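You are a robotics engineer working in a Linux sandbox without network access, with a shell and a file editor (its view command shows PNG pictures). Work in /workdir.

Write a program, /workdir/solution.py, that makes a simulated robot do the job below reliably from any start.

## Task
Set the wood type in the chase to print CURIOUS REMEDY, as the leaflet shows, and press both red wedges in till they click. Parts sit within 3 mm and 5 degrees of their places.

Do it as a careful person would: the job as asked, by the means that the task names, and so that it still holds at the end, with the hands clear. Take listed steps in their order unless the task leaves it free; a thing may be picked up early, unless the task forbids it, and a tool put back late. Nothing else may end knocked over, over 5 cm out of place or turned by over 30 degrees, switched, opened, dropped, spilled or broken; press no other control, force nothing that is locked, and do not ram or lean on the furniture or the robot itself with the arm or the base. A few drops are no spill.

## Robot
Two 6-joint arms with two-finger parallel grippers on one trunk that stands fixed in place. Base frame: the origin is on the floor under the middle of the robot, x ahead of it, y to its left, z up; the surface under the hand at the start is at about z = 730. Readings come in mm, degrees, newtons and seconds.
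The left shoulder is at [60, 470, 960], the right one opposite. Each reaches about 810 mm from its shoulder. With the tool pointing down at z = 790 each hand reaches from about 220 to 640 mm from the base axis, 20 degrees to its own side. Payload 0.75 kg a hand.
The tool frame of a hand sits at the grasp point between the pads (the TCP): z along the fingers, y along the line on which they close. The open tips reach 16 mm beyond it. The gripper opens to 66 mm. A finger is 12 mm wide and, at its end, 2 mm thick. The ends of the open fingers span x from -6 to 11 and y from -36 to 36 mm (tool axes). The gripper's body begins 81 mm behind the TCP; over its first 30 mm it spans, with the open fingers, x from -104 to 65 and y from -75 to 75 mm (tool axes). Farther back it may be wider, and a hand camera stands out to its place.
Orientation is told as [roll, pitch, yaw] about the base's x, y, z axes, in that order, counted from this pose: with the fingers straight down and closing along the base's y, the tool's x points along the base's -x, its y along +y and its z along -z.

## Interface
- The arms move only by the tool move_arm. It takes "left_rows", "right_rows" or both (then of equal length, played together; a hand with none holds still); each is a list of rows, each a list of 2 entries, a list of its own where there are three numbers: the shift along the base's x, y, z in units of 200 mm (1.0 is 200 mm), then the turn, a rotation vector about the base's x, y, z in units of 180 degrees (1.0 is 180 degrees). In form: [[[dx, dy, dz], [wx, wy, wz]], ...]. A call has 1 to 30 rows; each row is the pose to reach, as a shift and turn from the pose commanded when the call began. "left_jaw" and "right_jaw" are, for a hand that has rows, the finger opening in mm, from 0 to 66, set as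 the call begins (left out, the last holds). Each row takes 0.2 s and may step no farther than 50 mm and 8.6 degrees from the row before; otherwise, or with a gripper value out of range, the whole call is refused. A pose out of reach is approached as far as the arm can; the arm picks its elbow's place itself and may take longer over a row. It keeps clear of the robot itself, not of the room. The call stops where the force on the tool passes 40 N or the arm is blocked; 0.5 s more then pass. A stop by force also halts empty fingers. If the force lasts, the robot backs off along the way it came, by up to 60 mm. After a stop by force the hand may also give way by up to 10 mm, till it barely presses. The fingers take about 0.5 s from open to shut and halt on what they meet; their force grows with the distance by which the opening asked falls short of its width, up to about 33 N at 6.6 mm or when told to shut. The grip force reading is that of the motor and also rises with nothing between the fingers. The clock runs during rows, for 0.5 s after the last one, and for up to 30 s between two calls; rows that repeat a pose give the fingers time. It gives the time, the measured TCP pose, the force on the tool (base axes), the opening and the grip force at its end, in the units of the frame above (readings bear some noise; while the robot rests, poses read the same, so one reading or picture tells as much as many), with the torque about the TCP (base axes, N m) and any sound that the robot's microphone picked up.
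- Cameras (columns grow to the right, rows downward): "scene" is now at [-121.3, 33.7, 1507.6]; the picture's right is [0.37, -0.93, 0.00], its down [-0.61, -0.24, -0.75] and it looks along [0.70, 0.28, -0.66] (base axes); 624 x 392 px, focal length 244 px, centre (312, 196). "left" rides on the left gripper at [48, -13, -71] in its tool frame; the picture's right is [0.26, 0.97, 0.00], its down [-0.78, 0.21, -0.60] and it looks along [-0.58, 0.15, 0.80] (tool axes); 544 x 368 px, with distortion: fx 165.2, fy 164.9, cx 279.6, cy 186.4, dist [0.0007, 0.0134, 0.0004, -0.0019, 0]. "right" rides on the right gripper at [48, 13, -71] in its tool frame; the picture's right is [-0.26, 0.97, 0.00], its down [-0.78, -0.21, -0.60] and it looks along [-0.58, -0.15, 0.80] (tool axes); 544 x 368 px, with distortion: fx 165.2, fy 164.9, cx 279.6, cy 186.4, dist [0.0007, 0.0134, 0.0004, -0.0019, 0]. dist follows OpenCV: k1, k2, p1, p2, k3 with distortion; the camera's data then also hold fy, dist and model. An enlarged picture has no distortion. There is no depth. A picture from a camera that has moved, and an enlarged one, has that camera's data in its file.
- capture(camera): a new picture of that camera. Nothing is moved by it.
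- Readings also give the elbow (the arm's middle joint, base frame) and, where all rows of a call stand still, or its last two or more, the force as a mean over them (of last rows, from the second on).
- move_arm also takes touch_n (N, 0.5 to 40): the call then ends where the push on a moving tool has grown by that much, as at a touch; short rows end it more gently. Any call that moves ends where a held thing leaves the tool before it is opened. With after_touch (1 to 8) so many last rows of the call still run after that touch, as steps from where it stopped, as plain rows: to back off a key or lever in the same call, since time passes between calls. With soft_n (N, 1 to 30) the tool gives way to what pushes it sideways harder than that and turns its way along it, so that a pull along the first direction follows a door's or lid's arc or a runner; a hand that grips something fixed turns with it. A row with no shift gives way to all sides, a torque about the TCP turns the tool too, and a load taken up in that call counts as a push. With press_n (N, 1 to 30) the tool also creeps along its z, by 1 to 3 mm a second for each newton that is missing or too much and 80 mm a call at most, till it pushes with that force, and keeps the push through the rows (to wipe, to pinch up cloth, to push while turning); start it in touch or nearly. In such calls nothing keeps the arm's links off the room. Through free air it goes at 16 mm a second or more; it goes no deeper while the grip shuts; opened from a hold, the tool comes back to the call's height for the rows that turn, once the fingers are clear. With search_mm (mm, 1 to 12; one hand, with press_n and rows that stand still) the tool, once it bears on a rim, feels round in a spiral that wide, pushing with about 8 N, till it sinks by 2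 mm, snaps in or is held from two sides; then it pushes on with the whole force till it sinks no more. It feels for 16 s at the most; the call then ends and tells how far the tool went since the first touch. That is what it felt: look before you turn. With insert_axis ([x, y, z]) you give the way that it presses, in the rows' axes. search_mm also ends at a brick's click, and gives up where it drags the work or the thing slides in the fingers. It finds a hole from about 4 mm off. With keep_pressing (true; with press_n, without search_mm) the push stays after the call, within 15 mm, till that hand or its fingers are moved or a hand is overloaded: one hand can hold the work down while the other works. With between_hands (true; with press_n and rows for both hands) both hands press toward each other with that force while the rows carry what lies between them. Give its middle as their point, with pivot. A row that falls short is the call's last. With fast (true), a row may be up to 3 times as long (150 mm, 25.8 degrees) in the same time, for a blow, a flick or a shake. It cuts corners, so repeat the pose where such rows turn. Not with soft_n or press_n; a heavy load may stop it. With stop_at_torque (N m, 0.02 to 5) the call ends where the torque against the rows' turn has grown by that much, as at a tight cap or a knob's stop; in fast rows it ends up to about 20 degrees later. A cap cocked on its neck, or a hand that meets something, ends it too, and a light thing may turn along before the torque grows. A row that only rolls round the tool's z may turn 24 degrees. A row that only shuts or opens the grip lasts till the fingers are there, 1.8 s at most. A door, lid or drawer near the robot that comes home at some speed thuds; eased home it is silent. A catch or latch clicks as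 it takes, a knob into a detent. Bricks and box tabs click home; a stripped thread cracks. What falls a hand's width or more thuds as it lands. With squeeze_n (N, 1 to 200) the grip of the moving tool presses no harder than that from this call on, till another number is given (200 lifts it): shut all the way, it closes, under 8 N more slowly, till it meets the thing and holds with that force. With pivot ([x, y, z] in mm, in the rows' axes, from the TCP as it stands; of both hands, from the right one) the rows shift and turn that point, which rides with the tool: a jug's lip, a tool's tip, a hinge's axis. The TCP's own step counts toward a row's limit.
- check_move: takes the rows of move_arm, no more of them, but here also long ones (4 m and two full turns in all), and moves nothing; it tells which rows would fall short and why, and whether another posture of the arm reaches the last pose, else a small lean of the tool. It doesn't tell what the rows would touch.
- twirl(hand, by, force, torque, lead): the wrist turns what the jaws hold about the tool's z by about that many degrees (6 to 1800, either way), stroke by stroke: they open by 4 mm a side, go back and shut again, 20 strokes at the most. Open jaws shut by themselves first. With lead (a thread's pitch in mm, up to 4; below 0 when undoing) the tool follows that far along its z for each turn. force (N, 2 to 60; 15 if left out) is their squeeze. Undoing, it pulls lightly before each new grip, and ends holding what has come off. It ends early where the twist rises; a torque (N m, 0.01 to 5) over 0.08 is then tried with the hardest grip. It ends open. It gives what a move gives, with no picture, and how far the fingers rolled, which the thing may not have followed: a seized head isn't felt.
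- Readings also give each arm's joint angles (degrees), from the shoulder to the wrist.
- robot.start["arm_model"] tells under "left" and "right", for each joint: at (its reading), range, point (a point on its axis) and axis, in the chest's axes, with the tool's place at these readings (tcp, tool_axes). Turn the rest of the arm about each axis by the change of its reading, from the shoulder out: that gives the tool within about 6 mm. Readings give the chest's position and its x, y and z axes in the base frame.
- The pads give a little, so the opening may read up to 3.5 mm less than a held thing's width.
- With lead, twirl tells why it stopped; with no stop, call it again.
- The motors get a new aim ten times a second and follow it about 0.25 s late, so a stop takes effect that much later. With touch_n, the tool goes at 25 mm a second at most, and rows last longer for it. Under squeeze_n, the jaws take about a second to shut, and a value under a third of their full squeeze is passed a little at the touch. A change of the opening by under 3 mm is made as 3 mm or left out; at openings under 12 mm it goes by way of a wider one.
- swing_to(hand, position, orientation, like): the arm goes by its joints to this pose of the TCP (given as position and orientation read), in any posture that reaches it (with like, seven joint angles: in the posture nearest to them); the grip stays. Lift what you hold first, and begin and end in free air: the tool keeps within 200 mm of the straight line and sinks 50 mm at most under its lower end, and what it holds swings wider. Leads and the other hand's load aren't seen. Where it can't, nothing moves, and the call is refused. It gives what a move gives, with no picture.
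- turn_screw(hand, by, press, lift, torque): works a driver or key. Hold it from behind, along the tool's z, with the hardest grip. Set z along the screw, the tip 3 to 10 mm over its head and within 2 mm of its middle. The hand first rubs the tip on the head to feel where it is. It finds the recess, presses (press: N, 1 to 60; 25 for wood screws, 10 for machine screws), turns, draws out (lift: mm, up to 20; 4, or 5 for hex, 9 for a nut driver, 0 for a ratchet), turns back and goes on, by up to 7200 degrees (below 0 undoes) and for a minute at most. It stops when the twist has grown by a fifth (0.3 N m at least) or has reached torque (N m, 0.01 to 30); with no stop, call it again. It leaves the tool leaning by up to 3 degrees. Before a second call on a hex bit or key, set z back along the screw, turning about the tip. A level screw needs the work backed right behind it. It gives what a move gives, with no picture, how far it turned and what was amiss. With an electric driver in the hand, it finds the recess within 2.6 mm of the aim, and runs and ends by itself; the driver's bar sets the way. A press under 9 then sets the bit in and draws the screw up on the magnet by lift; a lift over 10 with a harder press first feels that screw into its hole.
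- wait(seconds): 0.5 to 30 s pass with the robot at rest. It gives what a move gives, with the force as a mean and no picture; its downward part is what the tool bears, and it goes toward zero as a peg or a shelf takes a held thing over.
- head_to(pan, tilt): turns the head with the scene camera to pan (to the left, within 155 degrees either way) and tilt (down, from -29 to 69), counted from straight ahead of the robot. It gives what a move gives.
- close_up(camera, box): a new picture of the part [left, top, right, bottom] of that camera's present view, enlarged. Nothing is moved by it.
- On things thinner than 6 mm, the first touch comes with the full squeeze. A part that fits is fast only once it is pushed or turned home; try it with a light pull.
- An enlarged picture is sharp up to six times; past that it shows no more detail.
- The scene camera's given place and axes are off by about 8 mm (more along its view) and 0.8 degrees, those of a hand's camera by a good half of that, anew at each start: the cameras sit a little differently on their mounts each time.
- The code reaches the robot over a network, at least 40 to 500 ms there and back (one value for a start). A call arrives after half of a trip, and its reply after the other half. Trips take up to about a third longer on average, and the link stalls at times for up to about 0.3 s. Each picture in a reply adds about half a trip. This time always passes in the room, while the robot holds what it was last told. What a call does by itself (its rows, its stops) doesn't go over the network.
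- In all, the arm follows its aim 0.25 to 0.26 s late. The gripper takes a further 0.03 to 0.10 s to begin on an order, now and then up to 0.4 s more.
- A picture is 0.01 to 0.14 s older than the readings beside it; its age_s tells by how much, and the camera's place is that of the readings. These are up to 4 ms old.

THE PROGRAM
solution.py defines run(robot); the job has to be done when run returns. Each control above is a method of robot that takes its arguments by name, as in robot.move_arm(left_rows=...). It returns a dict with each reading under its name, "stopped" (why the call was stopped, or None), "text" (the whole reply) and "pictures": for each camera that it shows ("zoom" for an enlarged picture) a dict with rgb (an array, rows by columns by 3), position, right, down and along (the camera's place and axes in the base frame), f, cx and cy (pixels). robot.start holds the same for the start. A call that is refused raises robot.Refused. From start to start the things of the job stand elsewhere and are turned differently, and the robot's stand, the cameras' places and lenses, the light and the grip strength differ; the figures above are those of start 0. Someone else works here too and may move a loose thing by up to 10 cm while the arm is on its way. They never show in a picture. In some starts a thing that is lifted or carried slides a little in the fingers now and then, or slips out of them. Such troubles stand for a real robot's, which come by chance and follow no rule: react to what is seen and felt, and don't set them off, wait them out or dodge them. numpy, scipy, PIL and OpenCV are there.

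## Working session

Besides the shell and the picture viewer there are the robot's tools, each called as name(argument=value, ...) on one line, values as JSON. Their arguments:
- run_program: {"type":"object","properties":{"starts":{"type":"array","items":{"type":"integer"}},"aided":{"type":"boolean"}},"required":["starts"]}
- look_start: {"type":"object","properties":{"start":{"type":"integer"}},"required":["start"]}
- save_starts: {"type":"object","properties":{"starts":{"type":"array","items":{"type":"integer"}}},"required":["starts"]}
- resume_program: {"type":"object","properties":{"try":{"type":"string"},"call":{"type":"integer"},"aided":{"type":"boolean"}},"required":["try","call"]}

Start 0 reads:
time_s: 0.0
left_position: [440.5, 247.6, 978.2]
left_orientation: [0.5, 0.8, -0.1]
left_wrist_force: [-0.2, 0.5, -0.4]
left_wrist_torque: [0.0, -0.05, 0.01]
left_finger_gap: 66.0
left_grasp_force: 0.1
left_joint angles: [30.3, 17.7, 0.0, 81.8, 0.0, 81.4, 30.2]
left_elbow: [188.0, 395.0, 1228.1]
right_position: [331.7, -119.6, 1019.5]
right_orientation: [-0.7, 0.5, 0.2]
right_wrist_force: [-0.1, -0.3, -0.8]
right_wrist_torque: [0.01, 0.0, -0.02]
right_finger_gap: 66.0
right_grasp_force: 0.0
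right_joint angles: [52.2, 17.4, 0.0, 74.4, 0.0, 89.1, 52.0]
right_elbow: [150.2, -354.1, 1228.9]
chest position: [0.1, 0.0, 960.1]
chest axes: [[1.0, 0.0, 0.0], [0.0, 1.0, 0.0], [0.0, 0.0, 1.0]]
head pan, tilt: [21.5, 41.2]
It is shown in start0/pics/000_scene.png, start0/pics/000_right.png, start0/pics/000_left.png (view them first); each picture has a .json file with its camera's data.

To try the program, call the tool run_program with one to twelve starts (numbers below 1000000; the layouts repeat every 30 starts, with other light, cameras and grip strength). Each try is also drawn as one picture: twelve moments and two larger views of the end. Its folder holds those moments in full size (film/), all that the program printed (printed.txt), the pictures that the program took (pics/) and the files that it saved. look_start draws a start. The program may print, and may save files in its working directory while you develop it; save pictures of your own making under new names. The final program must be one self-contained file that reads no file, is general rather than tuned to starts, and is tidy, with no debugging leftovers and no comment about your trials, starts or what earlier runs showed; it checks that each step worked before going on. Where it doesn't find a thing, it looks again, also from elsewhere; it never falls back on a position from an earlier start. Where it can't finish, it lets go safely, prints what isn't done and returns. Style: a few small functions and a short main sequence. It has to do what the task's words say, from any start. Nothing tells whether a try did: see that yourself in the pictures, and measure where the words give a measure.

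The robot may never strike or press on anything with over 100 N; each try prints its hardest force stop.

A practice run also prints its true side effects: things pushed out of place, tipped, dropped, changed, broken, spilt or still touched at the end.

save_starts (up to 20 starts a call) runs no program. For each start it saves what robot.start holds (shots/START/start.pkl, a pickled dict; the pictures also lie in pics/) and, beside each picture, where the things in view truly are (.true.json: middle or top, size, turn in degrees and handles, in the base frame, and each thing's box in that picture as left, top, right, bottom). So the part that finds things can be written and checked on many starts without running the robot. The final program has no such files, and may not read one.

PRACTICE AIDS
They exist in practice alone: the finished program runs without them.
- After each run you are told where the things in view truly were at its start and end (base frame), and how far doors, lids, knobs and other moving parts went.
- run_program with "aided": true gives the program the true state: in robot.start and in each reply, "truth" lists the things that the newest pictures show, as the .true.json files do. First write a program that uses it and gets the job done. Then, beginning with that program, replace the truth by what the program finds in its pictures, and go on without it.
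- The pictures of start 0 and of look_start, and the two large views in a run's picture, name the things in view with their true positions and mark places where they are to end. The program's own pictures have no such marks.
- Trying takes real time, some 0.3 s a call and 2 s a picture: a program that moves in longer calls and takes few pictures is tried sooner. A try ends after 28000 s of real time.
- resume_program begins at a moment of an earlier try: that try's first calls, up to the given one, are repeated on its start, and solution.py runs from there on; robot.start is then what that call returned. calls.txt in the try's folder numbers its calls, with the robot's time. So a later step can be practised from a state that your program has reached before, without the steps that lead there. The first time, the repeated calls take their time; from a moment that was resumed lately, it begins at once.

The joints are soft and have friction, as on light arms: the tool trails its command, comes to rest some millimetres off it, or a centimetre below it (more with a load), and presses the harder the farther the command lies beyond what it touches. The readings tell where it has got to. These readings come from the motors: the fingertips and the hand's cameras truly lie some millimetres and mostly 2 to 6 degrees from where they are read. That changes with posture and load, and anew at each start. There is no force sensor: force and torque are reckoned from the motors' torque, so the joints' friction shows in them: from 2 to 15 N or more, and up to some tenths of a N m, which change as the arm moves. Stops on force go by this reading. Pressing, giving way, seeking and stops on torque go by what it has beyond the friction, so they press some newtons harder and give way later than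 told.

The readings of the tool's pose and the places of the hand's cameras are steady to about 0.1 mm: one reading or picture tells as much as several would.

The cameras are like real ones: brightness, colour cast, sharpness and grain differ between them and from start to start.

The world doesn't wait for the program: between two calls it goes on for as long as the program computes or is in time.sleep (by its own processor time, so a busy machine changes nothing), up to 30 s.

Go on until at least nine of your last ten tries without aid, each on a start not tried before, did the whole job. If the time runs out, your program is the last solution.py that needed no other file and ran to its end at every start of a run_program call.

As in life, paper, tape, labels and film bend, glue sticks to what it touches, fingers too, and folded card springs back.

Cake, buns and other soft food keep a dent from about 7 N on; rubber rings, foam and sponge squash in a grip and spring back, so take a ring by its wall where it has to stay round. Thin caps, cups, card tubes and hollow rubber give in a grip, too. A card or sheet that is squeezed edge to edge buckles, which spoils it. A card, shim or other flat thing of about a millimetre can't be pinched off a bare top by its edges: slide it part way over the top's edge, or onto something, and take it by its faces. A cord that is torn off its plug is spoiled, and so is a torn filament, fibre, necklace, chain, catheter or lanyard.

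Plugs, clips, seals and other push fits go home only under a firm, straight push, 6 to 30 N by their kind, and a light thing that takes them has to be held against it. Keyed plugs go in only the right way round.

```bash
cd /workdir; ls -laR . | head -60; cat start0/pics/*.json; nproc; free -g; python3 -V; python3 -c "import cv2, numpy, scipy; print(cv2.__version__, numpy.__version__, scipy.__version__)"
```

```text
.:
total 16
drwxr-xr-x  4 agent agent 4096 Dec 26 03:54 .
drwxr-xr-x 22 root  root  4096 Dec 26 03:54 ..
drwxr-xr-x  2 agent agent 4096 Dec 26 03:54 pics
drwxr-xr-x  3 agent agent 4096 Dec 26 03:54 start0

./pics:
total 8
drwxr-xr-x 2 agent agent 4096 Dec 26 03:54 .
drwxr-xr-x 4 agent agent 4096 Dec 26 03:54 ..

./start0:
total 12
drwxr-xr-x 3 agent agent 4096 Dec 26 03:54 .
drwxr-xr-x 4 agent agent 4096 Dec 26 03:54 ..
drwxr-xr-x 2 agent agent 4096 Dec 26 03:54 pics

./start0/pics:
total 900
drwxr-xr-x 2 agent agent   4096 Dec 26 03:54 .
drwxr-xr-x 3 agent agent   4096 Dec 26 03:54 ..
-rw-r--r-- 1 agent agent    274 Jan  1  1970 000_left.json
-rw-r--r-- 1 agent agent 287467 Jan  1  1970 000_left.png
-rw-r--r-- 1 agent agent    277 Jan  1  1970 000_right.json
-rw-r--r-- 1 agent agent 269317 Jan  1  1970 000_right.png
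-rw-r--r-- 1 agent agent    191 Jan  1  1970 000_scene.json
-rw-r--r-- 1 agent agent 339757 Jan  1  1970 000_scene.png
{"position": [393.2, 234.2, 1049.8], "right": [-0.2556, 0.9667, 0.0127], "down": [0.7837, 0.1995, 0.5883], "along": [0.5661, 0.1603, -0.8086], "f": 165.2, "cx": 279.6, "cy": 186.4, "fy": 164.9, "dist": [0.0007, 0.0134, 0.0004, -0.0019, 0], "model": "radial", "age_s": 0.068}{"position": [284.4, -106.3, 1090.2], "right": [0.2519, 0.9677, -0.0131], "down": [0.7814, -0.1955, 0.5927], "along": [0.5709, -0.1596, -0.8054], "f": 165.2, "cx": 279.6, "cy": 186.4, "fy": 164.9, "dist": [0.0007, 0.0134, 0.0004, -0.0019, 0], "model": "radial", "age_s": 0.087}{"position": [-121.3, 33.7, 1507.6], "right": [0.3658, -0.9307, 0.0], "down": [-0.6133, -0.241, -0.7522], "along": [0.7, 0.2751, -0.659], "f": 244.0, "cx": 312.0, "cy": 196.0, "age_s": 0.093}2
               total        used        free      shared  buff/cache   available
Mem:               3           0           3           0           0           3
Swap:              0           0           0
Python 3.13.15
4.12.0 2.3.5 1.16.1
```

View /workdir/start0/pics/000_scene.png

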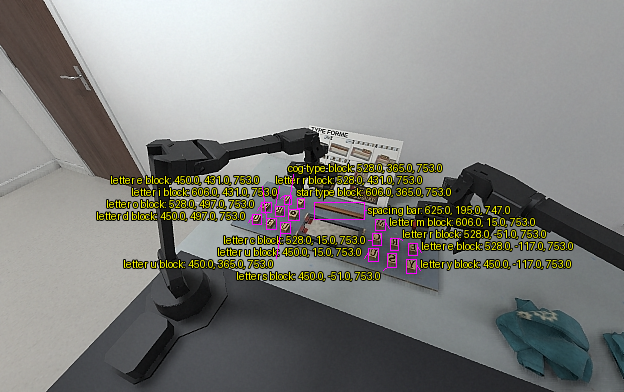

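View /workdir/start0/pics/000_left.png

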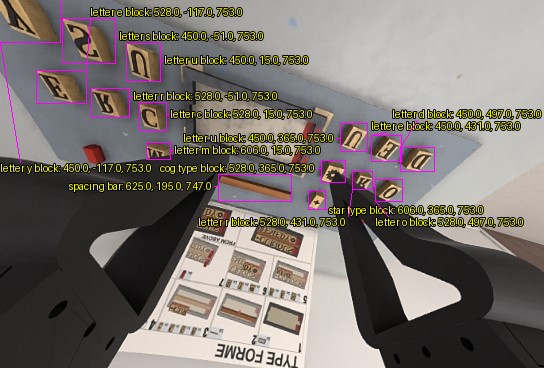

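View /workdir/start0/pics/000_right.png

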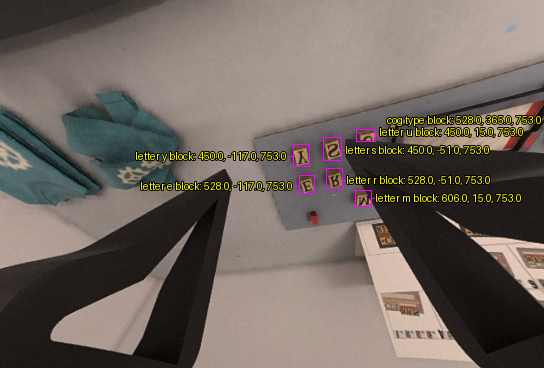

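save_starts(starts=[0,1,2,3,4,5,6,7,8,9,10,11,12,13,14,15,16,17,18,19])

```text
shots/0: start.pkl, pics/000_scene.true.json, pics/000_right.true.json, pics/000_left.true.json
shots/1: start.pkl, pics/000_scene.true.json, pics/000_right.true.json, pics/000_left.true.json
shots/2: start.pkl, pics/000_scene.true.json, pics/000_right.true.json, pics/000_left.true.json
shots/3: start.pkl, pics/000_scene.true.json, pics/000_right.true.json, pics/000_left.true.json
shots/4: start.pkl, pics/000_scene.true.json, pics/000_right.true.json, pics/000_left.true.json
shots/5: start.pkl, pics/000_scene.true.json, pics/000_right.true.json, pics/000_left.true.json
shots/6: start.pkl, pics/000_scene.true.json, pics/000_right.true.json, pics/000_left.true.json
shots/7: start.pkl, pics/000_scene.true.json, pics/000_right.true.json, pics/000_left.true.json
shots/8: start.pkl, pics/000_scene.true.json, pics/000_right.true.json, pics/000_left.true.json
shots/9: start.pkl, pics/000_scene.true.json, pics/000_right.true.json, pics/000_left.true.json
shots/10: start.pkl, pics/000_scene.true.json, pics/000_right.true.json, pics/000_left.true.json
shots/11: start.pkl, pics/000_scene.true.json, pics/000_right.true.json, pics/000_left.true.json
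shots/12: start.pkl, pics/000_scene.true.json, pics/000_right.true.json, pics/000_left.true.json
shots/13: start.pkl, pics/000_scene.true.json, pics/000_right.true.json, pics/000_left.true.json
shots/14: start.pkl, pics/000_scene.true.json, pics/000_right.true.json, pics/000_left.true.json
shots/15: start.pkl, pics/000_scene.true.json, pics/000_right.true.json, pics/000_left.true.json
shots/16: start.pkl, pics/000_scene.true.json, pics/000_right.true.json, pics/000_left.true.json
shots/17: start.pkl, pics/000_scene.true.json, pics/000_right.true.json, pics/000_left.true.json
shots/18: start.pkl, pics/000_scene.true.json, pics/000_right.true.json, pics/000_left.true.json
shots/19: start.pkl, pics/000_scene.true.json, pics/000_right.true.json, pics/000_left.true.json
```

look_start(start=1)

```text
time_s: 0.0
left_position: [307.4, 173.6, 1066.7]
left_orientation: [0.5, 0.6, -0.2]
left_wrist_force: [-0.8, -0.8, -0.1]
left_wrist_torque: [-0.02, -0.02, 0.0]
left_finger_gap: 66.0
left_grasp_force: 0.1
left_joint angles: [50.1, 5.8, 0.0, 81.6, 0.2, 93.5, 49.9]
left_elbow: [117.0, 400.9, 1253.0]
right_position: [368.7, -195.0, 986.8]
right_orientation: [-0.7, 0.6, 0.2]
right_wrist_force: [-0.5, 0.3, 0.3]
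right_wrist_torque: [0.04, -0.03, -0.03]
right_finger_gap: 66.0
right_grasp_force: 0.2
right_joint angles: [41.7, 12.2, 0.0, 88.2, 0.0, 80.5, 41.5]
right_elbow: [151.0, -389.1, 1241.1]
chest position: [0.1, 0.1, 960.1]
chest axes: [[1.0, 0.0, 0.0], [0.0, 1.0, 0.0], [0.0, 0.0, 1.0]]
head pan, tilt: [17.2, 42.4]
pictures: runs/002_start1/pics/000_scene.png, runs/002_start1/pics/000_right.png, runs/002_start1/pics/000_left.png
```

```bash
cd /workdir; ls -R shots/0; cat shots/0/pics/000_scene.true.json; echo; cat shots/0/pics/000_left.true.json; python3 -c "
import pickle
s=pickle.load(open('shots/0/start.pkl','rb'))
for k,v in s.items():
    if k!='pictures': print(k, v)
for k,v in s['pictures'].items(): print(k, {a:(b if a!='rgb' else b.shape) for a,b in v.items()})
"
```

```text
shots/0:
pics
start.pkl

shots/0/pics:
000_left.json
000_left.png
000_left.true.json
000_right.json
000_right.png
000_right.true.json
000_scene.json
000_scene.png
000_scene.true.json
{"time_s": 0.0, "things": [{"name": "spacing bar", "centre": [625.0, 195.0, 747.0], "size": [220.0, 20.0, 12.0], "yaw": -89.0, "tilt": 0, "foot_top_z": [741.0, 753.0], "box": [314, 202, 364, 219]}, {"name": "star type block", "centre": [606.0, 365.0, 753.0], "size": [20.0, 36.0, 23.0], "yaw": 85.0, "tilt": 0, "foot_top_z": [741.0, 764.0], "box": [297, 198, 304, 208]}, {"name": "letter c block", "centre": [528.0, 15.0, 753.0], "size": [26.0, 36.0, 23.0], "yaw": -88.0, "tilt": 0, "foot_top_z": [741.0, 764.0], "box": [372, 233, 381, 245]}, {"name": "letter u block", "centre": [450.0, 15.0, 753.0], "size": [26.0, 36.0, 23.0], "yaw": -92.0, "tilt": 0, "foot_top_z": [741.0, 764.0], "box": [368, 248, 378, 261]}, {"name": "letter r block", "centre": [528.0, -51.0, 753.0], "size": [26.0, 36.0, 23.0], "yaw": -83.0, "tilt": 0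, "foot_top_z": [741.0, 764.0], "box": [390, 238, 398, 250]}, {"name": "letter i block", "centre": [606.0, 431.0, 753.0], "size": [14.0, 36.0, 23.0], "yaw": -94.0, "tilt": 0, "foot_top_z": [741.0, 764.0], "box": [284, 195, 291, 204]}, {"name": "letter o block", "centre": [528.0, 497.0, 753.0], "size": [26.0, 36.0, 23.0], "yaw": -97.0, "tilt": 0, "foot_top_z": [741.0, 764.0], "box": [261, 202, 271, 212]}, {"name": "letter u block", "centre": [450.0, 365.0, 753.0], "size": [26.0, 36.0, 23.0], "yaw": -92.0, "tilt": 0, "foot_top_z": [741.0, 764.0], "box": [280, 222, 290, 233]}, {"name": "letter s block", "centre": [450.0, -51.0, 753.0], "size": [26.0, 36.0, 23.0], "yaw": 97.0, "tilt": 0, "foot_top_z": [741.0, 764.0], "box": [387, 253, 396, 267]}, {"name": "letter r block", "centre": [528.0, 431.0, 753.0], "size": [26.0, 36.0, 23.0], "yaw": -84.0, "tilt": 0, "foot_top_z": [741.0, 764.0], "box": [275, 206, 284, 216]}, {"name": "letter e block", "centre": [450.0, 431.0, 753.0], "size": [24.0, 36.0, 23.0], "yaw": 85.0, "tilt": 0, "foot_top_z": [741.0, 764.0], "box": [266, 218, 276, 229]}, {"name": "letter m block", "centre": [606.0, 15.0, 753.0], "size": [32.0, 36.0, 23.0], "yaw": -91.0, "tilt": 0, "foot_top_z": [741.0, 764.0], "box": [375, 219, 385, 230]}, {"name": "letter e block", "centre": [528.0, -117.0, 753.0], "size": [24.0, 36.0, 23.0], "yaw": -83.0, "tilt": 0, "foot_top_z": [741.0, 764.0], "box": [408, 243, 417, 255]}, {"name": "letter d block", "centre": [450.0, 497.0, 753.0], "size": [26.0, 36.0, 23.0], "yaw": 96.0, "tilt": 0, "foot_top_z": [741.0, 764.0], "box": [252, 214, 261, 224]}, {"name": "letter y block", "centre": [450.0, -117.0, 753.0], "size": [26.0, 36.0, 23.0], "yaw": -88.0, "tilt": 0, "foot_top_z": [741.0, 764.0], "box": [406, 259, 416, 273]}, {"name": "cog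 type block", "centre": [528.0, 365.0, 753.0], "size": [32.0, 36.0, 23.0], "yaw": -88.0, "tilt": 0, "foot_top_z": [741.0, 764.0], "box": [288, 209, 299, 220]}]}
{"time_s": 0.0, "things": [{"name": "spacing bar", "centre": [625.0, 195.0, 747.0], "size": [220.0, 20.0, 12.0], "yaw": -89.0, "tilt": 0, "foot_top_z": [741.0, 753.0], "box": [218, 174, 291, 201]}, {"name": "star type block", "centre": [606.0, 365.0, 753.0], "size": [20.0, 36.0, 23.0], "yaw": 85.0, "tilt": 0, "foot_top_z": [741.0, 764.0], "box": [308, 190, 325, 209]}, {"name": "letter c block", "centre": [528.0, 15.0, 753.0], "size": [26.0, 36.0, 23.0], "yaw": -88.0, "tilt": 0, "foot_top_z": [741.0, 764.0], "box": [139, 102, 166, 130]}, {"name": "letter u block", "centre": [450.0, 15.0, 753.0], "size": [26.0, 36.0, 23.0], "yaw": -92.0, "tilt": 0, "foot_top_z": [741.0, 764.0], "box": [126, 43, 160, 81]}, {"name": "letter r block", "centre": [528.0, -51.0, 753.0], "size": [26.0, 36.0, 23.0], "yaw": -83.0, "tilt": 0, "foot_top_z": [741.0, 764.0], "box": [91, 88, 129, 117]}, {"name": "letter i block", "centre": [606.0, 431.0, 753.0], "size": [14.0, 36.0, 23.0], "yaw": -94.0, "tilt": 0, "foot_top_z": [741.0, 764.0]}, {"name": "letter o block", "centre": [528.0, 497.0, 753.0], "size": [26.0, 36.0, 23.0], "yaw": -97.0, "tilt": 0, "foot_top_z": [741.0, 764.0], "box": [375, 179, 402, 201]}, {"name": "letter u block", "centre": [450.0, 365.0, 753.0], "size": [26.0, 36.0, 23.0], "yaw": -92.0, "tilt": 0, "foot_top_z": [741.0, 764.0], "box": [340, 123, 367, 151]}, {"name": "letter s block", "centre": [450.0, -51.0, 753.0], "size": [26.0, 36.0, 23.0], "yaw": 97.0, "tilt": 0, "foot_top_z": [741.0, 764.0], "box": [62, 18, 115, 63]}, {"name": "letter r block", "centre": [528.0, 431.0, 753.0], "size": [26.0, 36.0, 23.0], "yaw": -84.0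, "tilt": 0, "foot_top_z": [741.0, 764.0], "box": [352, 171, 372, 189]}, {"name": "letter e block", "centre": [450.0, 431.0, 753.0], "size": [24.0, 36.0, 23.0], "yaw": 85.0, "tilt": 0, "foot_top_z": [741.0, 764.0], "box": [371, 135, 401, 161]}, {"name": "letter m block", "centre": [606.0, 15.0, 753.0], "size": [32.0, 36.0, 23.0], "yaw": -91.0, "tilt": 0, "foot_top_z": [741.0, 764.0], "box": [146, 142, 170, 159]}, {"name": "letter e block", "centre": [528.0, -117.0, 753.0], "size": [24.0, 36.0, 23.0], "yaw": -83.0, "tilt": 0, "foot_top_z": [741.0, 764.0], "box": [36, 70, 86, 103]}, {"name": "letter d block", "centre": [450.0, 497.0, 753.0], "size": [26.0, 36.0, 23.0], "yaw": 96.0, "tilt": 0, "foot_top_z": [741.0, 764.0], "box": [400, 147, 434, 171]}, {"name": "letter y block", "centre": [450.0, -117.0, 753.0], "size": [26.0, 36.0, 23.0], "yaw": -88.0, "tilt": 0, "foot_top_z": [741.0, 764.0], "box": [-20, -19, 60, 42]}, {"name": "cog type block", "centre": [528.0, 365.0, 753.0], "size": [32.0, 36.0, 23.0], "yaw": -88.0, "tilt": 0, "foot_top_z": [741.0, 764.0], "box": [321, 160, 345, 182]}]}stopped None
text time_s: 0.0
left_position: [440.5, 247.6, 978.2]
left_orientation: [0.5, 0.8, -0.1]
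left_wrist_force: [-0.2, 0.5, -0.4]
left_wrist_torque: [0.0, -0.05, 0.01]
left_finger_gap: 66.0
left_grasp_force: 0.1
left_joint angles: [30.3, 17.7, 0.0, 81.8, 0.0, 81.4, 30.2]
left_elbow: [188.0, 395.0, 1228.1]
right_position: [331.7, -119.6, 1019.5]
right_orientation: [-0.7, 0.5, 0.2]
right_wrist_force: [-0.1, -0.3, -0.8]
right_wrist_torque: [0.01, 0.0, -0.02]
right_finger_gap: 66.0
right_grasp_force: 0.0
right_joint angles: [52.2, 17.4, 0.0, 74.4, 0.0, 89.1, 52.0]
right_elbow: [150.2, -354.1, 1228.9]
chest position: [0.1, 0.0, 960.1]
chest axes: [[1.0, 0.0, 0.0], [0.0, 1.0, 0.0], [0.0, 0.0, 1.0]]
head pan, tilt: [21.5, 41.2]
time_s 0.0
left_position [440.5, 247.6, 978.2]
left_orientation [0.5, 0.8, -0.1]
left_wrist_force [-0.2, 0.5, -0.4]
left_wrist_torque [0.0, -0.05, 0.01]
left_finger_gap 66.0
left_grasp_force 0.1
left_joint angles [30.3, 17.7, 0.0, 81.8, 0.0, 81.4, 30.2]
left_elbow [188.0, 395.0, 1228.1]
right_position [331.7, -119.6, 1019.5]
right_orientation [-0.7, 0.5, 0.2]
right_wrist_force [-0.1, -0.3, -0.8]
right_wrist_torque [0.01, 0.0, -0.02]
right_finger_gap 66.0
right_grasp_force 0.0
right_joint angles [52.2, 17.4, 0.0, 74.4, 0.0, 89.1, 52.0]
right_elbow [150.2, -354.1, 1228.9]
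chest position [0.1, 0.0, 960.1]
chest axes [[1.0, 0.0, 0.0], [0.0, 1.0, 0.0], [0.0, 0.0, 1.0]]
head pan, tilt [21.5, 41.2]
arm_model {'left': {'at': [30.33, 17.75, 0.0, 81.79, -0.02, 81.41, 30.17], 'range': [[-175.0, 175.0], [-104.0, 70.0], [0.0, 0.0], [2.0, 178.0], [-175.0, 175.0], [-105.0, 126.0], [-175.0, 175.0]], 'point': [[60.0, 470.0, -48.0], [60.0, 470.0, 0.0], [60.0, 470.0, 0.0], [187.9, 395.2, 267.6], [358.1, 295.6, 234.4], [443.3, 245.8, 217.9], [441.8, 246.7, 113.1]], 'axis': [[0.0, 0.0, -1.0], [0.5049, 0.8632, 0.0], [0.0, 0.0, 0.0], [0.5049, 0.8632, 0.0], [-0.8512, 0.498, 0.1657], [0.505, 0.8631, 0.0003], [0.0142, -0.0086, 0.9999]], 'slides': [False, False, False, False, False, False, False], 'tcp': [440.5, 247.5, 18.1], 'tool_axes': [[-0.9999, 0.0019, 0.0134], [0.0021, 1.0, 0.0086], [-0.0134, 0.0086, -0.9999]]}, 'right': {'at': [52.24, 17.36, 0.0, 74.41, -0.04, 89.11, 52.04], 'range': [[-175.0, 175.0], [-104.0, 70.0], [0.0, 0.0], [2.0, 178.0], [-175.0, 175.0], [-105.0, 126.0], [-175.0, 175.0]], 'point': [[60.0, -470.0, -48.0], [60.0, -470.0, 0.0], [60.0, -470.0, 0.0], [149.6, -354.3, 268.6], [272.0, -196.3, 262.4], [333.3, -117.2, 259.3], [332.3, -118.6, 154.5]], 'axis': [[0.0, 0.0, 1.0], [-0.7906, 0.6124, 0.0], [0.0, 0.0, 0.0], [-0.7906, 0.6124, 0.0], [0.6121, 0.7902, -0.0309], [-0.7906, 0.6124, -0.0006], [-0.0089, -0.0126, -0.9999]], 'slides': [False, False, False, False, False, False, False], 'tcp': [331.6, -119.7, 59.6], 'tool_axes': [[-1.0, -0.0026, 0.0082], [-0.0027, 0.9999, -0.0125], [-0.0081, -0.0126, -0.9999]]}}
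scene {'position': array([-121.3,   33.7, 1507.6]), 'right': array([ 0.3658, -0.9307,  0.    ]), 'down': array([-0.6133, -0.241 , -0.7522]), 'along': array([ 0.7   ,  0.2751, -0.659 ]), 'f': 244.0, 'cx': 312.0, 'cy': 196.0, 'age_s': 0.093, 'rgb': (392, 624, 3)}
right {'position': array([ 284.4, -106.3, 1090.2]), 'right': array([ 0.2519,  0.9677, -0.0131]), 'down': array([ 0.7814, -0.1955,  0.5927]), 'along': array([ 0.5709, -0.1596, -0.8054]), 'f': 165.2, 'cx': 279.6, 'cy': 186.4, 'fy': 164.9, 'dist': array([ 0.0007,  0.0134,  0.0004, -0.0019,  0.    ]), 'model': 'radial', 'age_s': 0.087, 'rgb': (368, 544, 3)}
left {'position': array([ 393.2,  234.2, 1049.8]), 'right': array([-0.2556,  0.9667,  0.0127]), 'down': array([0.7837, 0.1995, 0.5883]), 'along': array([ 0.5661,  0.1603, -0.8086]), 'f': 165.2, 'cx': 279.6, 'cy': 186.4, 'fy': 164.9, 'dist': array([ 0.0007,  0.0134,  0.0004, -0.0019,  0.    ]), 'model': 'radial', 'age_s': 0.068, 'rgb': (368, 544, 3)}
```

View /workdir/runs/002_start1/pics/000_scene.png

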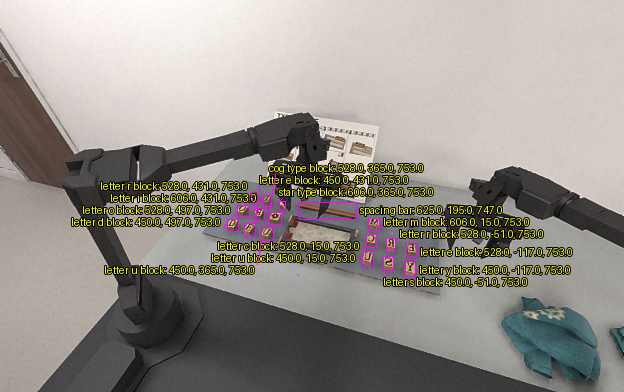

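```bash
cd /workdir; python3 -c "
import json,pickle
for s in range(20):
    d={}
    for c in ['scene','left','right']:
        t=json.load(open(f'shots/{s}/pics/000_{c}.true.json'))
        for th in t['things']:
            d[(th['name'],tuple(th['centre']))]=th
    st=pickle.load(open(f'shots/{s}/start.pkl','rb'))
    print(s, st['head pan, tilt'], st['left_position'], st['right_position'], st['pictures']['scene']['position'], st['pictures']['scene']['f'], st['pictures']['left']['f'])
    print('   ', '; '.join(f\"{k[0].replace('letter ','').replace(' block','')} {k[1][0]:.0f},{k[1][1]:.0f},{k[1][2]:.0f} {v['yaw']:.0f}\" for k,v in d.items()))
"
```

```text
0 [21.5, 41.2] [440.5, 247.6, 978.2] [331.7, -119.6, 1019.5] [-121.3   33.7 1507.6] 244.0 165.2
    spacing bar 625,195,747 -89; star type 606,365,753 85; c 528,15,753 -88; u 450,15,753 -92; r 528,-51,753 -83; i 606,431,753 -94; o 528,497,753 -97; u 450,365,753 -92; s 450,-51,753 97; r 528,431,753 -84; e 450,431,753 85; m 606,15,753 -91; e 528,-117,753 -83; d 450,497,753 96; y 450,-117,753 -88; cog type 528,365,753 -88
1 [17.2, 42.4] [307.4, 173.6, 1066.7] [368.7, -195.0, 986.8] [-119.9   26.9 1505.8] 285.9 165.2
    spacing bar 625,195,747 -89; star type 606,365,753 85; c 528,15,753 -88; u 450,15,753 -92; r 528,-51,753 -83; i 606,431,753 -94; o 528,497,753 -97; u 450,365,753 -92; s 450,-51,753 97; r 528,431,753 -84; e 450,431,753 85; m 606,15,753 -91; e 528,-117,753 -83; d 450,497,753 96; y 450,-117,753 -88; cog type 528,365,753 -88
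2 [25.3, 38.7] [334.1, 113.2, 1031.6] [326.1, -133.5, 1025.2] [-122.    40.1 1511.6] 250.3 165.2
    spacing bar 625,195,747 -89; star type 606,365,753 85; c 528,15,753 -88; u 450,15,753 -92; r 528,-51,753 -83; i 606,431,753 -94; o 528,497,753 -97; u 450,365,753 -92; s 450,-51,753 97; r 528,431,753 -84; e 450,431,753 85; m 606,15,753 -91; e 528,-117,753 -83; d 450,497,753 96; y 450,-117,753 -88; cog type 528,365,753 -88
3 [18.2, 52.6] [378.3, 174.4, 978.9] [314.5, -160.4, 1045.7] [-130.2   25.3 1490.3] 301.4 165.2
    spacing bar 625,195,747 -89; star type 606,365,753 85; c 528,15,753 -88; u 450,15,753 -92; r 528,-51,753 -83; i 606,431,753 -94; o 528,497,753 -97; u 450,365,753 -92; s 450,-51,753 97; r 528,431,753 -84; e 450,431,753 85; m 606,15,753 -91; e 528,-117,753 -83; d 450,497,753 96; y 450,-117,753 -88; cog type 528,365,753 -88
4 [26.0, 39.3] [368.8, 195.5, 1025.7] [327.5, -131.3, 1018.1] [-122.9   41.  1510.7] 276.4 165.2
    spacing bar 625,195,747 -89; star type 606,365,753 85; c 528,15,753 -88; u 450,15,753 -92; r 528,-51,753 -83; i 606,431,753 -94; o 528,497,753 -97; u 450,365,753 -92; s 450,-51,753 97; r 528,431,753 -84; e 450,431,753 85; m 606,15,753 -91; e 528,-117,753 -83; d 450,497,753 96; y 450,-117,753 -88; cog type 528,365,753 -88
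5 [9.3, 46.6] [334.9, 111.1, 1042.4] [379.9, -170.8, 974.5] [-120.9   14.2 1499.2] 247.4 165.2
    spacing bar 625,195,747 -89; star type 606,365,753 85; c 528,15,753 -88; u 450,15,753 -92; r 528,-51,753 -83; i 606,431,753 -94; o 528,497,753 -97; u 450,365,753 -92; s 450,-51,753 97; r 528,431,753 -84; e 450,431,753 85; m 606,15,753 -91; e 528,-117,753 -83; d 450,497,753 96; y 450,-117,753 -88; cog type 528,365,753 -88
6 [22.3, 40.1] [375.5, 181.9, 1015.3] [262.6, -120.9, 1068.0] [-121.    35.3 1509.5] 279.0 165.2
    spacing bar 625,195,747 -89; star type 606,365,753 85; c 528,15,753 -88; u 450,15,753 -92; r 528,-51,753 -83; i 606,431,753 -94; o 528,497,753 -97; u 450,365,753 -92; s 450,-51,753 97; r 528,431,753 -84; e 450,431,753 85; m 606,15,753 -91; e 528,-117,753 -83; d 450,497,753 96; y 450,-117,753 -88; cog type 528,365,753 -88
7 [27.2, 51.1] [333.7, 114.1, 993.8] [329.4, -125.6, 1024.2] [-133.5   37.7 1492.5] 284.7 165.2
    spacing bar 625,195,747 -89; star type 606,365,753 85; c 528,15,753 -88; u 450,15,753 -92; r 528,-51,753 -83; i 606,431,753 -94; o 528,497,753 -97; u 450,365,753 -92; s 450,-51,753 97; r 528,431,753 -84; e 450,431,753 85; m 606,15,753 -91; e 528,-117,753 -83; d 450,497,753 96; y 450,-117,753 -88; cog type 528,365,753 -88
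8 [23.0, 47.4] [309.0, 171.7, 1064.7] [317.1, -155.4, 1034.0] [-127.5   33.9 1498. ] 247.7 165.2
    spacing bar 625,195,747 -89; star type 606,365,753 85; c 528,15,753 -88; u 450,15,753 -92; r 528,-51,753 -83; i 606,431,753 -94; o 528,497,753 -97; u 450,365,753 -92; s 450,-51,753 97; r 528,431,753 -84; e 450,431,753 85; m 606,15,753 -91; e 528,-117,753 -83; d 450,497,753 96; y 450,-117,753 -88; cog type 528,365,753 -88
9 [13.4, 50.6] [368.6, 195.6, 1024.3] [317.2, -154.3, 1019.9] [-126.1   19.2 1493.3] 259.4 165.2
    spacing bar 625,195,747 -89; star type 606,365,753 85; c 528,15,753 -88; u 450,15,753 -92; r 528,-51,753 -83; i 606,431,753 -94; o 528,497,753 -97; u 450,365,753 -92; s 450,-51,753 97; r 528,431,753 -84; e 450,431,753 85; m 606,15,753 -91; e 528,-117,753 -83; d 450,497,753 96; y 450,-117,753 -88; cog type 528,365,753 -88
10 [17.4, 57.0] [323.2, 142.3, 1014.0] [334.1, -111.7, 1023.3] [-134.8   22.6 1484.3] 303.4 165.2
    spacing bar 625,195,747 -89; star type 606,365,753 85; c 528,15,753 -88; u 450,15,753 -92; r 528,-51,753 -83; i 606,431,753 -94; o 528,497,753 -97; u 450,365,753 -92; s 450,-51,753 97; r 528,431,753 -84; e 450,431,753 85; m 606,15,753 -91; e 528,-117,753 -83; d 450,497,753 96; y 450,-117,753 -88; cog type 528,365,753 -88
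11 [7.7, 56.9] [372.7, 188.8, 1024.2] [378.9, -173.6, 990.5] [-131.9   10.1 1484.4] 239.0 165.2
    spacing bar 625,195,747 -89; star type 606,365,753 85; c 528,15,753 -88; u 450,15,753 -92; r 528,-51,753 -83; i 606,431,753 -94; o 528,497,753 -97; u 450,365,753 -92; s 450,-51,753 97; r 528,431,753 -84; e 450,431,753 85; m 606,15,753 -91; e 528,-117,753 -83; d 450,497,753 96; y 450,-117,753 -88; cog type 528,365,753 -88
12 [12.9, 57.7] [392.8, 138.6, 951.5] [334.7, -110.7, 1025.4] [-134.2   16.6 1483.5] 303.3 165.2
    spacing bar 625,195,747 -89; star type 606,365,753 85; c 528,15,753 -88; u 450,15,753 -92; r 528,-51,753 -83; i 606,431,753 -94; o 528,497,753 -97; u 450,365,753 -92; s 450,-51,753 97; r 528,431,753 -84; e 450,431,753 85; m 606,15,753 -91; e 528,-117,753 -83; d 450,497,753 96; y 450,-117,753 -88; cog type 528,365,753 -88
13 [-0.2, 50.4] [365.0, 201.3, 1013.2] [321.2, -146.6, 1064.3] [-1.2360e+02 -3.0000e-01  1.4935e+03] 290.6 165.2
    spacing bar 625,195,747 -89; star type 606,365,753 85; c 528,15,753 -88; u 450,15,753 -92; r 528,-51,753 -83; i 606,431,753 -94; o 528,497,753 -97; u 450,365,753 -92; s 450,-51,753 97; r 528,431,753 -84; e 450,431,753 85; m 606,15,753 -91; e 528,-117,753 -83; d 450,497,753 96; y 450,-117,753 -88; cog type 528,365,753 -88
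14 [18.9, 51.9] [328.1, 129.8, 1045.6] [318.0, -151.8, 1046.3] [-129.8   26.5 1491.3] 258.2 165.2
    spacing bar 625,195,747 -89; star type 606,365,753 85; c 528,15,753 -88; u 450,15,753 -92; r 528,-51,753 -83; i 606,431,753 -94; o 528,497,753 -97; u 450,365,753 -92; s 450,-51,753 97; r 528,431,753 -84; e 450,431,753 85; m 606,15,753 -91; e 528,-117,753 -83; d 450,497,753 96; y 450,-117,753 -88; cog type 528,365,753 -88
15 [4.9, 50.7] [272.6, 95.9, 1056.1] [330.8, -121.1, 1007.8] [-124.3    7.2 1493.1] 321.5 165.2
    spacing bar 625,195,747 -89; star type 606,365,753 85; c 528,15,753 -88; u 450,15,753 -92; r 528,-51,753 -83; i 606,431,753 -94; o 528,497,753 -97; u 450,365,753 -92; s 450,-51,753 97; r 528,431,753 -84; e 450,431,753 85; m 606,15,753 -91; e 528,-117,753 -83; d 450,497,753 96; y 450,-117,753 -88; cog type 528,365,753 -88
16 [12.3, 51.2] [374.1, 184.8, 979.3] [333.4, -113.8, 996.4] [-126.5   17.5 1492.3] 277.3 165.2
    spacing bar 625,195,747 -89; star type 606,365,753 85; c 528,15,753 -88; u 450,15,753 -92; r 528,-51,753 -83; i 606,431,753 -94; o 528,497,753 -97; u 450,365,753 -92; s 450,-51,753 97; r 528,431,753 -84; e 450,431,753 85; m 606,15,753 -91; e 528,-117,753 -83; d 450,497,753 96; y 450,-117,753 -88; cog type 528,365,753 -88
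17 [9.4, 45.1] [320.6, 149.0, 1031.6] [392.5, -139.0, 977.0] [-119.6   14.5 1501.5] 244.6 165.2
    spacing bar 625,195,747 -89; star type 606,365,753 85; c 528,15,753 -88; u 450,15,753 -92; r 528,-51,753 -83; i 606,431,753 -94; o 528,497,753 -97; u 450,365,753 -92; s 450,-51,753 97; r 528,431,753 -84; e 450,431,753 85; m 606,15,753 -91; e 528,-117,753 -83; d 450,497,753 96; y 450,-117,753 -88; cog type 528,365,753 -88
18 [5.5, 58.8] [311.0, 168.0, 1062.1] [389.5, -148.1, 975.0] [-133.9    7.  1482. ] 321.4 165.2
    spacing bar 625,195,747 -89; star type 606,365,753 85; c 528,15,753 -88; u 450,15,753 -92; r 528,-51,753 -83; i 606,431,753 -94; o 528,497,753 -97; u 450,365,753 -92; s 450,-51,753 97; r 528,431,753 -84; e 450,431,753 85; m 606,15,753 -91; e 528,-117,753 -83; d 450,497,753 96; y 450,-117,753 -88; cog type 528,365,753 -88
19 [14.9, 47.9] [309.2, 171.3, 1069.5] [324.6, -138.6, 1015.6] [-124.    22.1 1497.2] 268.7 165.2
    spacing bar 625,195,747 -89; star type 606,365,753 85; c 528,15,753 -88; u 450,15,753 -92; r 528,-51,753 -83; i 606,431,753 -94; o 528,497,753 -97; u 450,365,753 -92; s 450,-51,753 97; r 528,431,753 -84; e 450,431,753 85; m 606,15,753 -91; e 528,-117,753 -83; d 450,497,753 96; y 450,-117,753 -88; cog type 528,365,753 -88
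```

save_starts(starts=[20,21,22,23,24,25,26,27,28,29,30,31,1000,50017,999983])

```text
shots/20: start.pkl, pics/000_scene.true.json, pics/000_right.true.json, pics/000_left.true.json
shots/21: start.pkl, pics/000_scene.true.json, pics/000_right.true.json, pics/000_left.true.json
shots/22: start.pkl, pics/000_scene.true.json, pics/000_right.true.json, pics/000_left.true.json
shots/23: start.pkl, pics/000_scene.true.json, pics/000_right.true.json, pics/000_left.true.json
shots/24: start.pkl, pics/000_scene.true.json, pics/000_right.true.json, pics/000_left.true.json
shots/25: start.pkl, pics/000_scene.true.json, pics/000_right.true.json, pics/000_left.true.json
shots/26: start.pkl, pics/000_scene.true.json, pics/000_right.true.json, pics/000_left.true.json
shots/27: start.pkl, pics/000_scene.true.json, pics/000_right.true.json, pics/000_left.true.json
shots/28: start.pkl, pics/000_scene.true.json, pics/000_right.true.json, pics/000_left.true.json
shots/29: start.pkl, pics/000_scene.true.json, pics/000_right.true.json, pics/000_left.true.json
shots/30: start.pkl, pics/000_scene.true.json, pics/000_right.true.json, pics/000_left.true.json
shots/31: start.pkl, pics/000_scene.true.json, pics/000_right.true.json, pics/000_left.true.json
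shots/1000: start.pkl, pics/000_scene.true.json, pics/000_right.true.json, pics/000_left.true.json
shots/50017: start.pkl, pics/000_scene.true.json, pics/000_right.true.json, pics/000_left.true.json
shots/999983: start.pkl, pics/000_scene.true.json, pics/000_right.true.json, pics/000_left.true.json
```

```bash
cd /workdir; python3 -c "
import json,pickle,glob,os
for s in sorted(int(os.path.basename(p)) for p in glob.glob('shots/*')):
    if s<20: continue
    d={}
    for c in ['scene','left','right']:
        t=json.load(open(f'shots/{s}/pics/000_{c}.true.json'))
        for th in t['things']:
            d[(th['name'],tuple(th['centre']))]=th
    st=pickle.load(open(f'shots/{s}/start.pkl','rb'))
    print(s, '; '.join(f\"{k[0].replace('letter ','').replace(' block','')} {k[1][0]:.0f},{k[1][1]:.0f},{k[1][2]:.0f} {v['yaw']:.0f}\" for k,v in d.items()))
"
python3 -c "
import pickle,numpy as np,cv2
ims=[]
for s in range(12):
    st=pickle.load(open(f'/workdir/shots/{s}/start.pkl','rb'))
    ims.append(st['pictures']['scene']['rgb'])
m=np.vstack([np.hstack(ims[i*3:i*3+3]) for i in range(4)])
cv2.imwrite('/tmp/m.png',m[:,:,::-1])
"
```

```text
20 spacing bar 625,195,747 -89; star type 606,365,753 85; c 528,15,753 -88; u 450,15,753 -92; r 528,-51,753 -83; i 606,431,753 -94; o 528,497,753 -97; u 450,365,753 -92; s 450,-51,753 97; r 528,431,753 -84; e 450,431,753 85; m 606,15,753 -91; e 528,-117,753 -83; d 450,497,753 96; y 450,-117,753 -88; cog type 528,365,753 -88
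21 spacing bar 625,195,747 -89; star type 606,365,753 85; c 528,15,753 -88; u 450,15,753 -92; r 528,-51,753 -83; i 606,431,753 -94; o 528,497,753 -97; u 450,365,753 -92; s 450,-51,753 97; r 528,431,753 -84; e 450,431,753 85; m 606,15,753 -91; e 528,-117,753 -83; d 450,497,753 96; y 450,-117,753 -88; cog type 528,365,753 -88
22 spacing bar 625,195,747 -89; star type 606,365,753 85; c 528,15,753 -88; u 450,15,753 -92; r 528,-51,753 -83; i 606,431,753 -94; o 528,497,753 -97; u 450,365,753 -92; s 450,-51,753 97; r 528,431,753 -84; e 450,431,753 85; m 606,15,753 -91; e 528,-117,753 -83; d 450,497,753 96; y 450,-117,753 -88; cog type 528,365,753 -88
23 spacing bar 625,195,747 -89; star type 606,365,753 85; c 528,15,753 -88; u 450,15,753 -92; r 528,-51,753 -83; i 606,431,753 -94; o 528,497,753 -97; u 450,365,753 -92; s 450,-51,753 97; r 528,431,753 -84; e 450,431,753 85; m 606,15,753 -91; e 528,-117,753 -83; d 450,497,753 96; y 450,-117,753 -88; cog type 528,365,753 -88
24 spacing bar 625,195,747 -89; star type 606,365,753 85; c 528,15,753 -88; u 450,15,753 -92; r 528,-51,753 -83; i 606,431,753 -94; o 528,497,753 -97; u 450,365,753 -92; s 450,-51,753 97; r 528,431,753 -84; e 450,431,753 85; m 606,15,753 -91; e 528,-117,753 -83; d 450,497,753 96; y 450,-117,753 -88; cog type 528,365,753 -88
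25 spacing bar 625,195,747 -89; star type 606,365,753 85; c 528,15,753 -88; u 450,15,753 -92; r 528,-51,753 -83; i 606,431,753 -94; o 528,497,753 -97; u 450,365,753 -92; s 450,-51,753 97; r 528,431,753 -84; e 450,431,753 85; m 606,15,753 -91; e 528,-117,753 -83; d 450,497,753 96; y 450,-117,753 -88; cog type 528,365,753 -88
26 spacing bar 625,195,747 -89; star type 606,365,753 85; c 528,15,753 -88; u 450,15,753 -92; r 528,-51,753 -83; i 606,431,753 -94; o 528,497,753 -97; u 450,365,753 -92; s 450,-51,753 97; r 528,431,753 -84; e 450,431,753 85; m 606,15,753 -91; e 528,-117,753 -83; d 450,497,753 96; y 450,-117,753 -88; cog type 528,365,753 -88
27 spacing bar 625,195,747 -89; star type 606,365,753 85; c 528,15,753 -88; u 450,15,753 -92; r 528,-51,753 -83; i 606,431,753 -94; o 528,497,753 -97; u 450,365,753 -92; s 450,-51,753 97; r 528,431,753 -84; e 450,431,753 85; m 606,15,753 -91; e 528,-117,753 -83; d 450,497,753 96; y 450,-117,753 -88; cog type 528,365,753 -88
28 spacing bar 625,195,747 -89; star type 606,365,753 85; c 528,15,753 -88; u 450,15,753 -92; r 528,-51,753 -83; i 606,431,753 -94; o 528,497,753 -97; u 450,365,753 -92; s 450,-51,753 97; r 528,431,753 -84; e 450,431,753 85; m 606,15,753 -91; e 528,-117,753 -83; d 450,497,753 96; y 450,-117,753 -88; cog type 528,365,753 -88
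29 spacing bar 625,195,747 -89; star type 606,365,753 85; c 528,15,753 -88; u 450,15,753 -92; r 528,-51,753 -83; i 606,431,753 -94; o 528,497,753 -97; u 450,365,753 -92; s 450,-51,753 97; r 528,431,753 -84; e 450,431,753 85; m 606,15,753 -91; e 528,-117,753 -83; d 450,497,753 96; y 450,-117,753 -88; cog type 528,365,753 -88
30 spacing bar 625,195,747 -89; star type 606,365,753 85; c 528,15,753 -88; u 450,15,753 -92; r 528,-51,753 -83; i 606,431,753 -94; o 528,497,753 -97; u 450,365,753 -92; s 450,-51,753 97; r 528,431,753 -84; e 450,431,753 85; m 606,15,753 -91; e 528,-117,753 -83; d 450,497,753 96; y 450,-117,753 -88; cog type 528,365,753 -88
31 spacing bar 625,195,747 -89; star type 606,365,753 85; c 528,15,753 -88; u 450,15,753 -92; r 528,-51,753 -83; i 606,431,753 -94; o 528,497,753 -97; u 450,365,753 -92; s 450,-51,753 97; r 528,431,753 -84; e 450,431,753 85; m 606,15,753 -91; e 528,-117,753 -83; d 450,497,753 96; y 450,-117,753 -88; cog type 528,365,753 -88
1000 spacing bar 625,195,747 -89; star type 606,365,753 85; c 528,15,753 -88; u 450,15,753 -92; r 528,-51,753 -83; i 606,431,753 -94; o 528,497,753 -97; u 450,365,753 -92; s 450,-51,753 97; r 528,431,753 -84; e 450,431,753 85; m 606,15,753 -91; e 528,-117,753 -83; d 450,497,753 96; y 450,-117,753 -88; cog type 528,365,753 -88
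50017 spacing bar 625,195,747 -89; star type 606,365,753 85; c 528,15,753 -88; u 450,15,753 -92; r 528,-51,753 -83; i 606,431,753 -94; o 528,497,753 -97; u 450,365,753 -92; s 450,-51,753 97; r 528,431,753 -84; e 450,431,753 85; m 606,15,753 -91; e 528,-117,753 -83; d 450,497,753 96; y 450,-117,753 -88; cog type 528,365,753 -88
999983 spacing bar 625,195,747 -89; star type 606,365,753 85; c 528,15,753 -88; u 450,15,753 -92; r 528,-51,753 -83; i 606,431,753 -94; o 528,497,753 -97; u 450,365,753 -92; s 450,-51,753 97; r 528,431,753 -84; e 450,431,753 85; m 606,15,753 -91; e 528,-117,753 -83; d 450,497,753 96; y 450,-117,753 -88; cog type 528,365,753 -88
```

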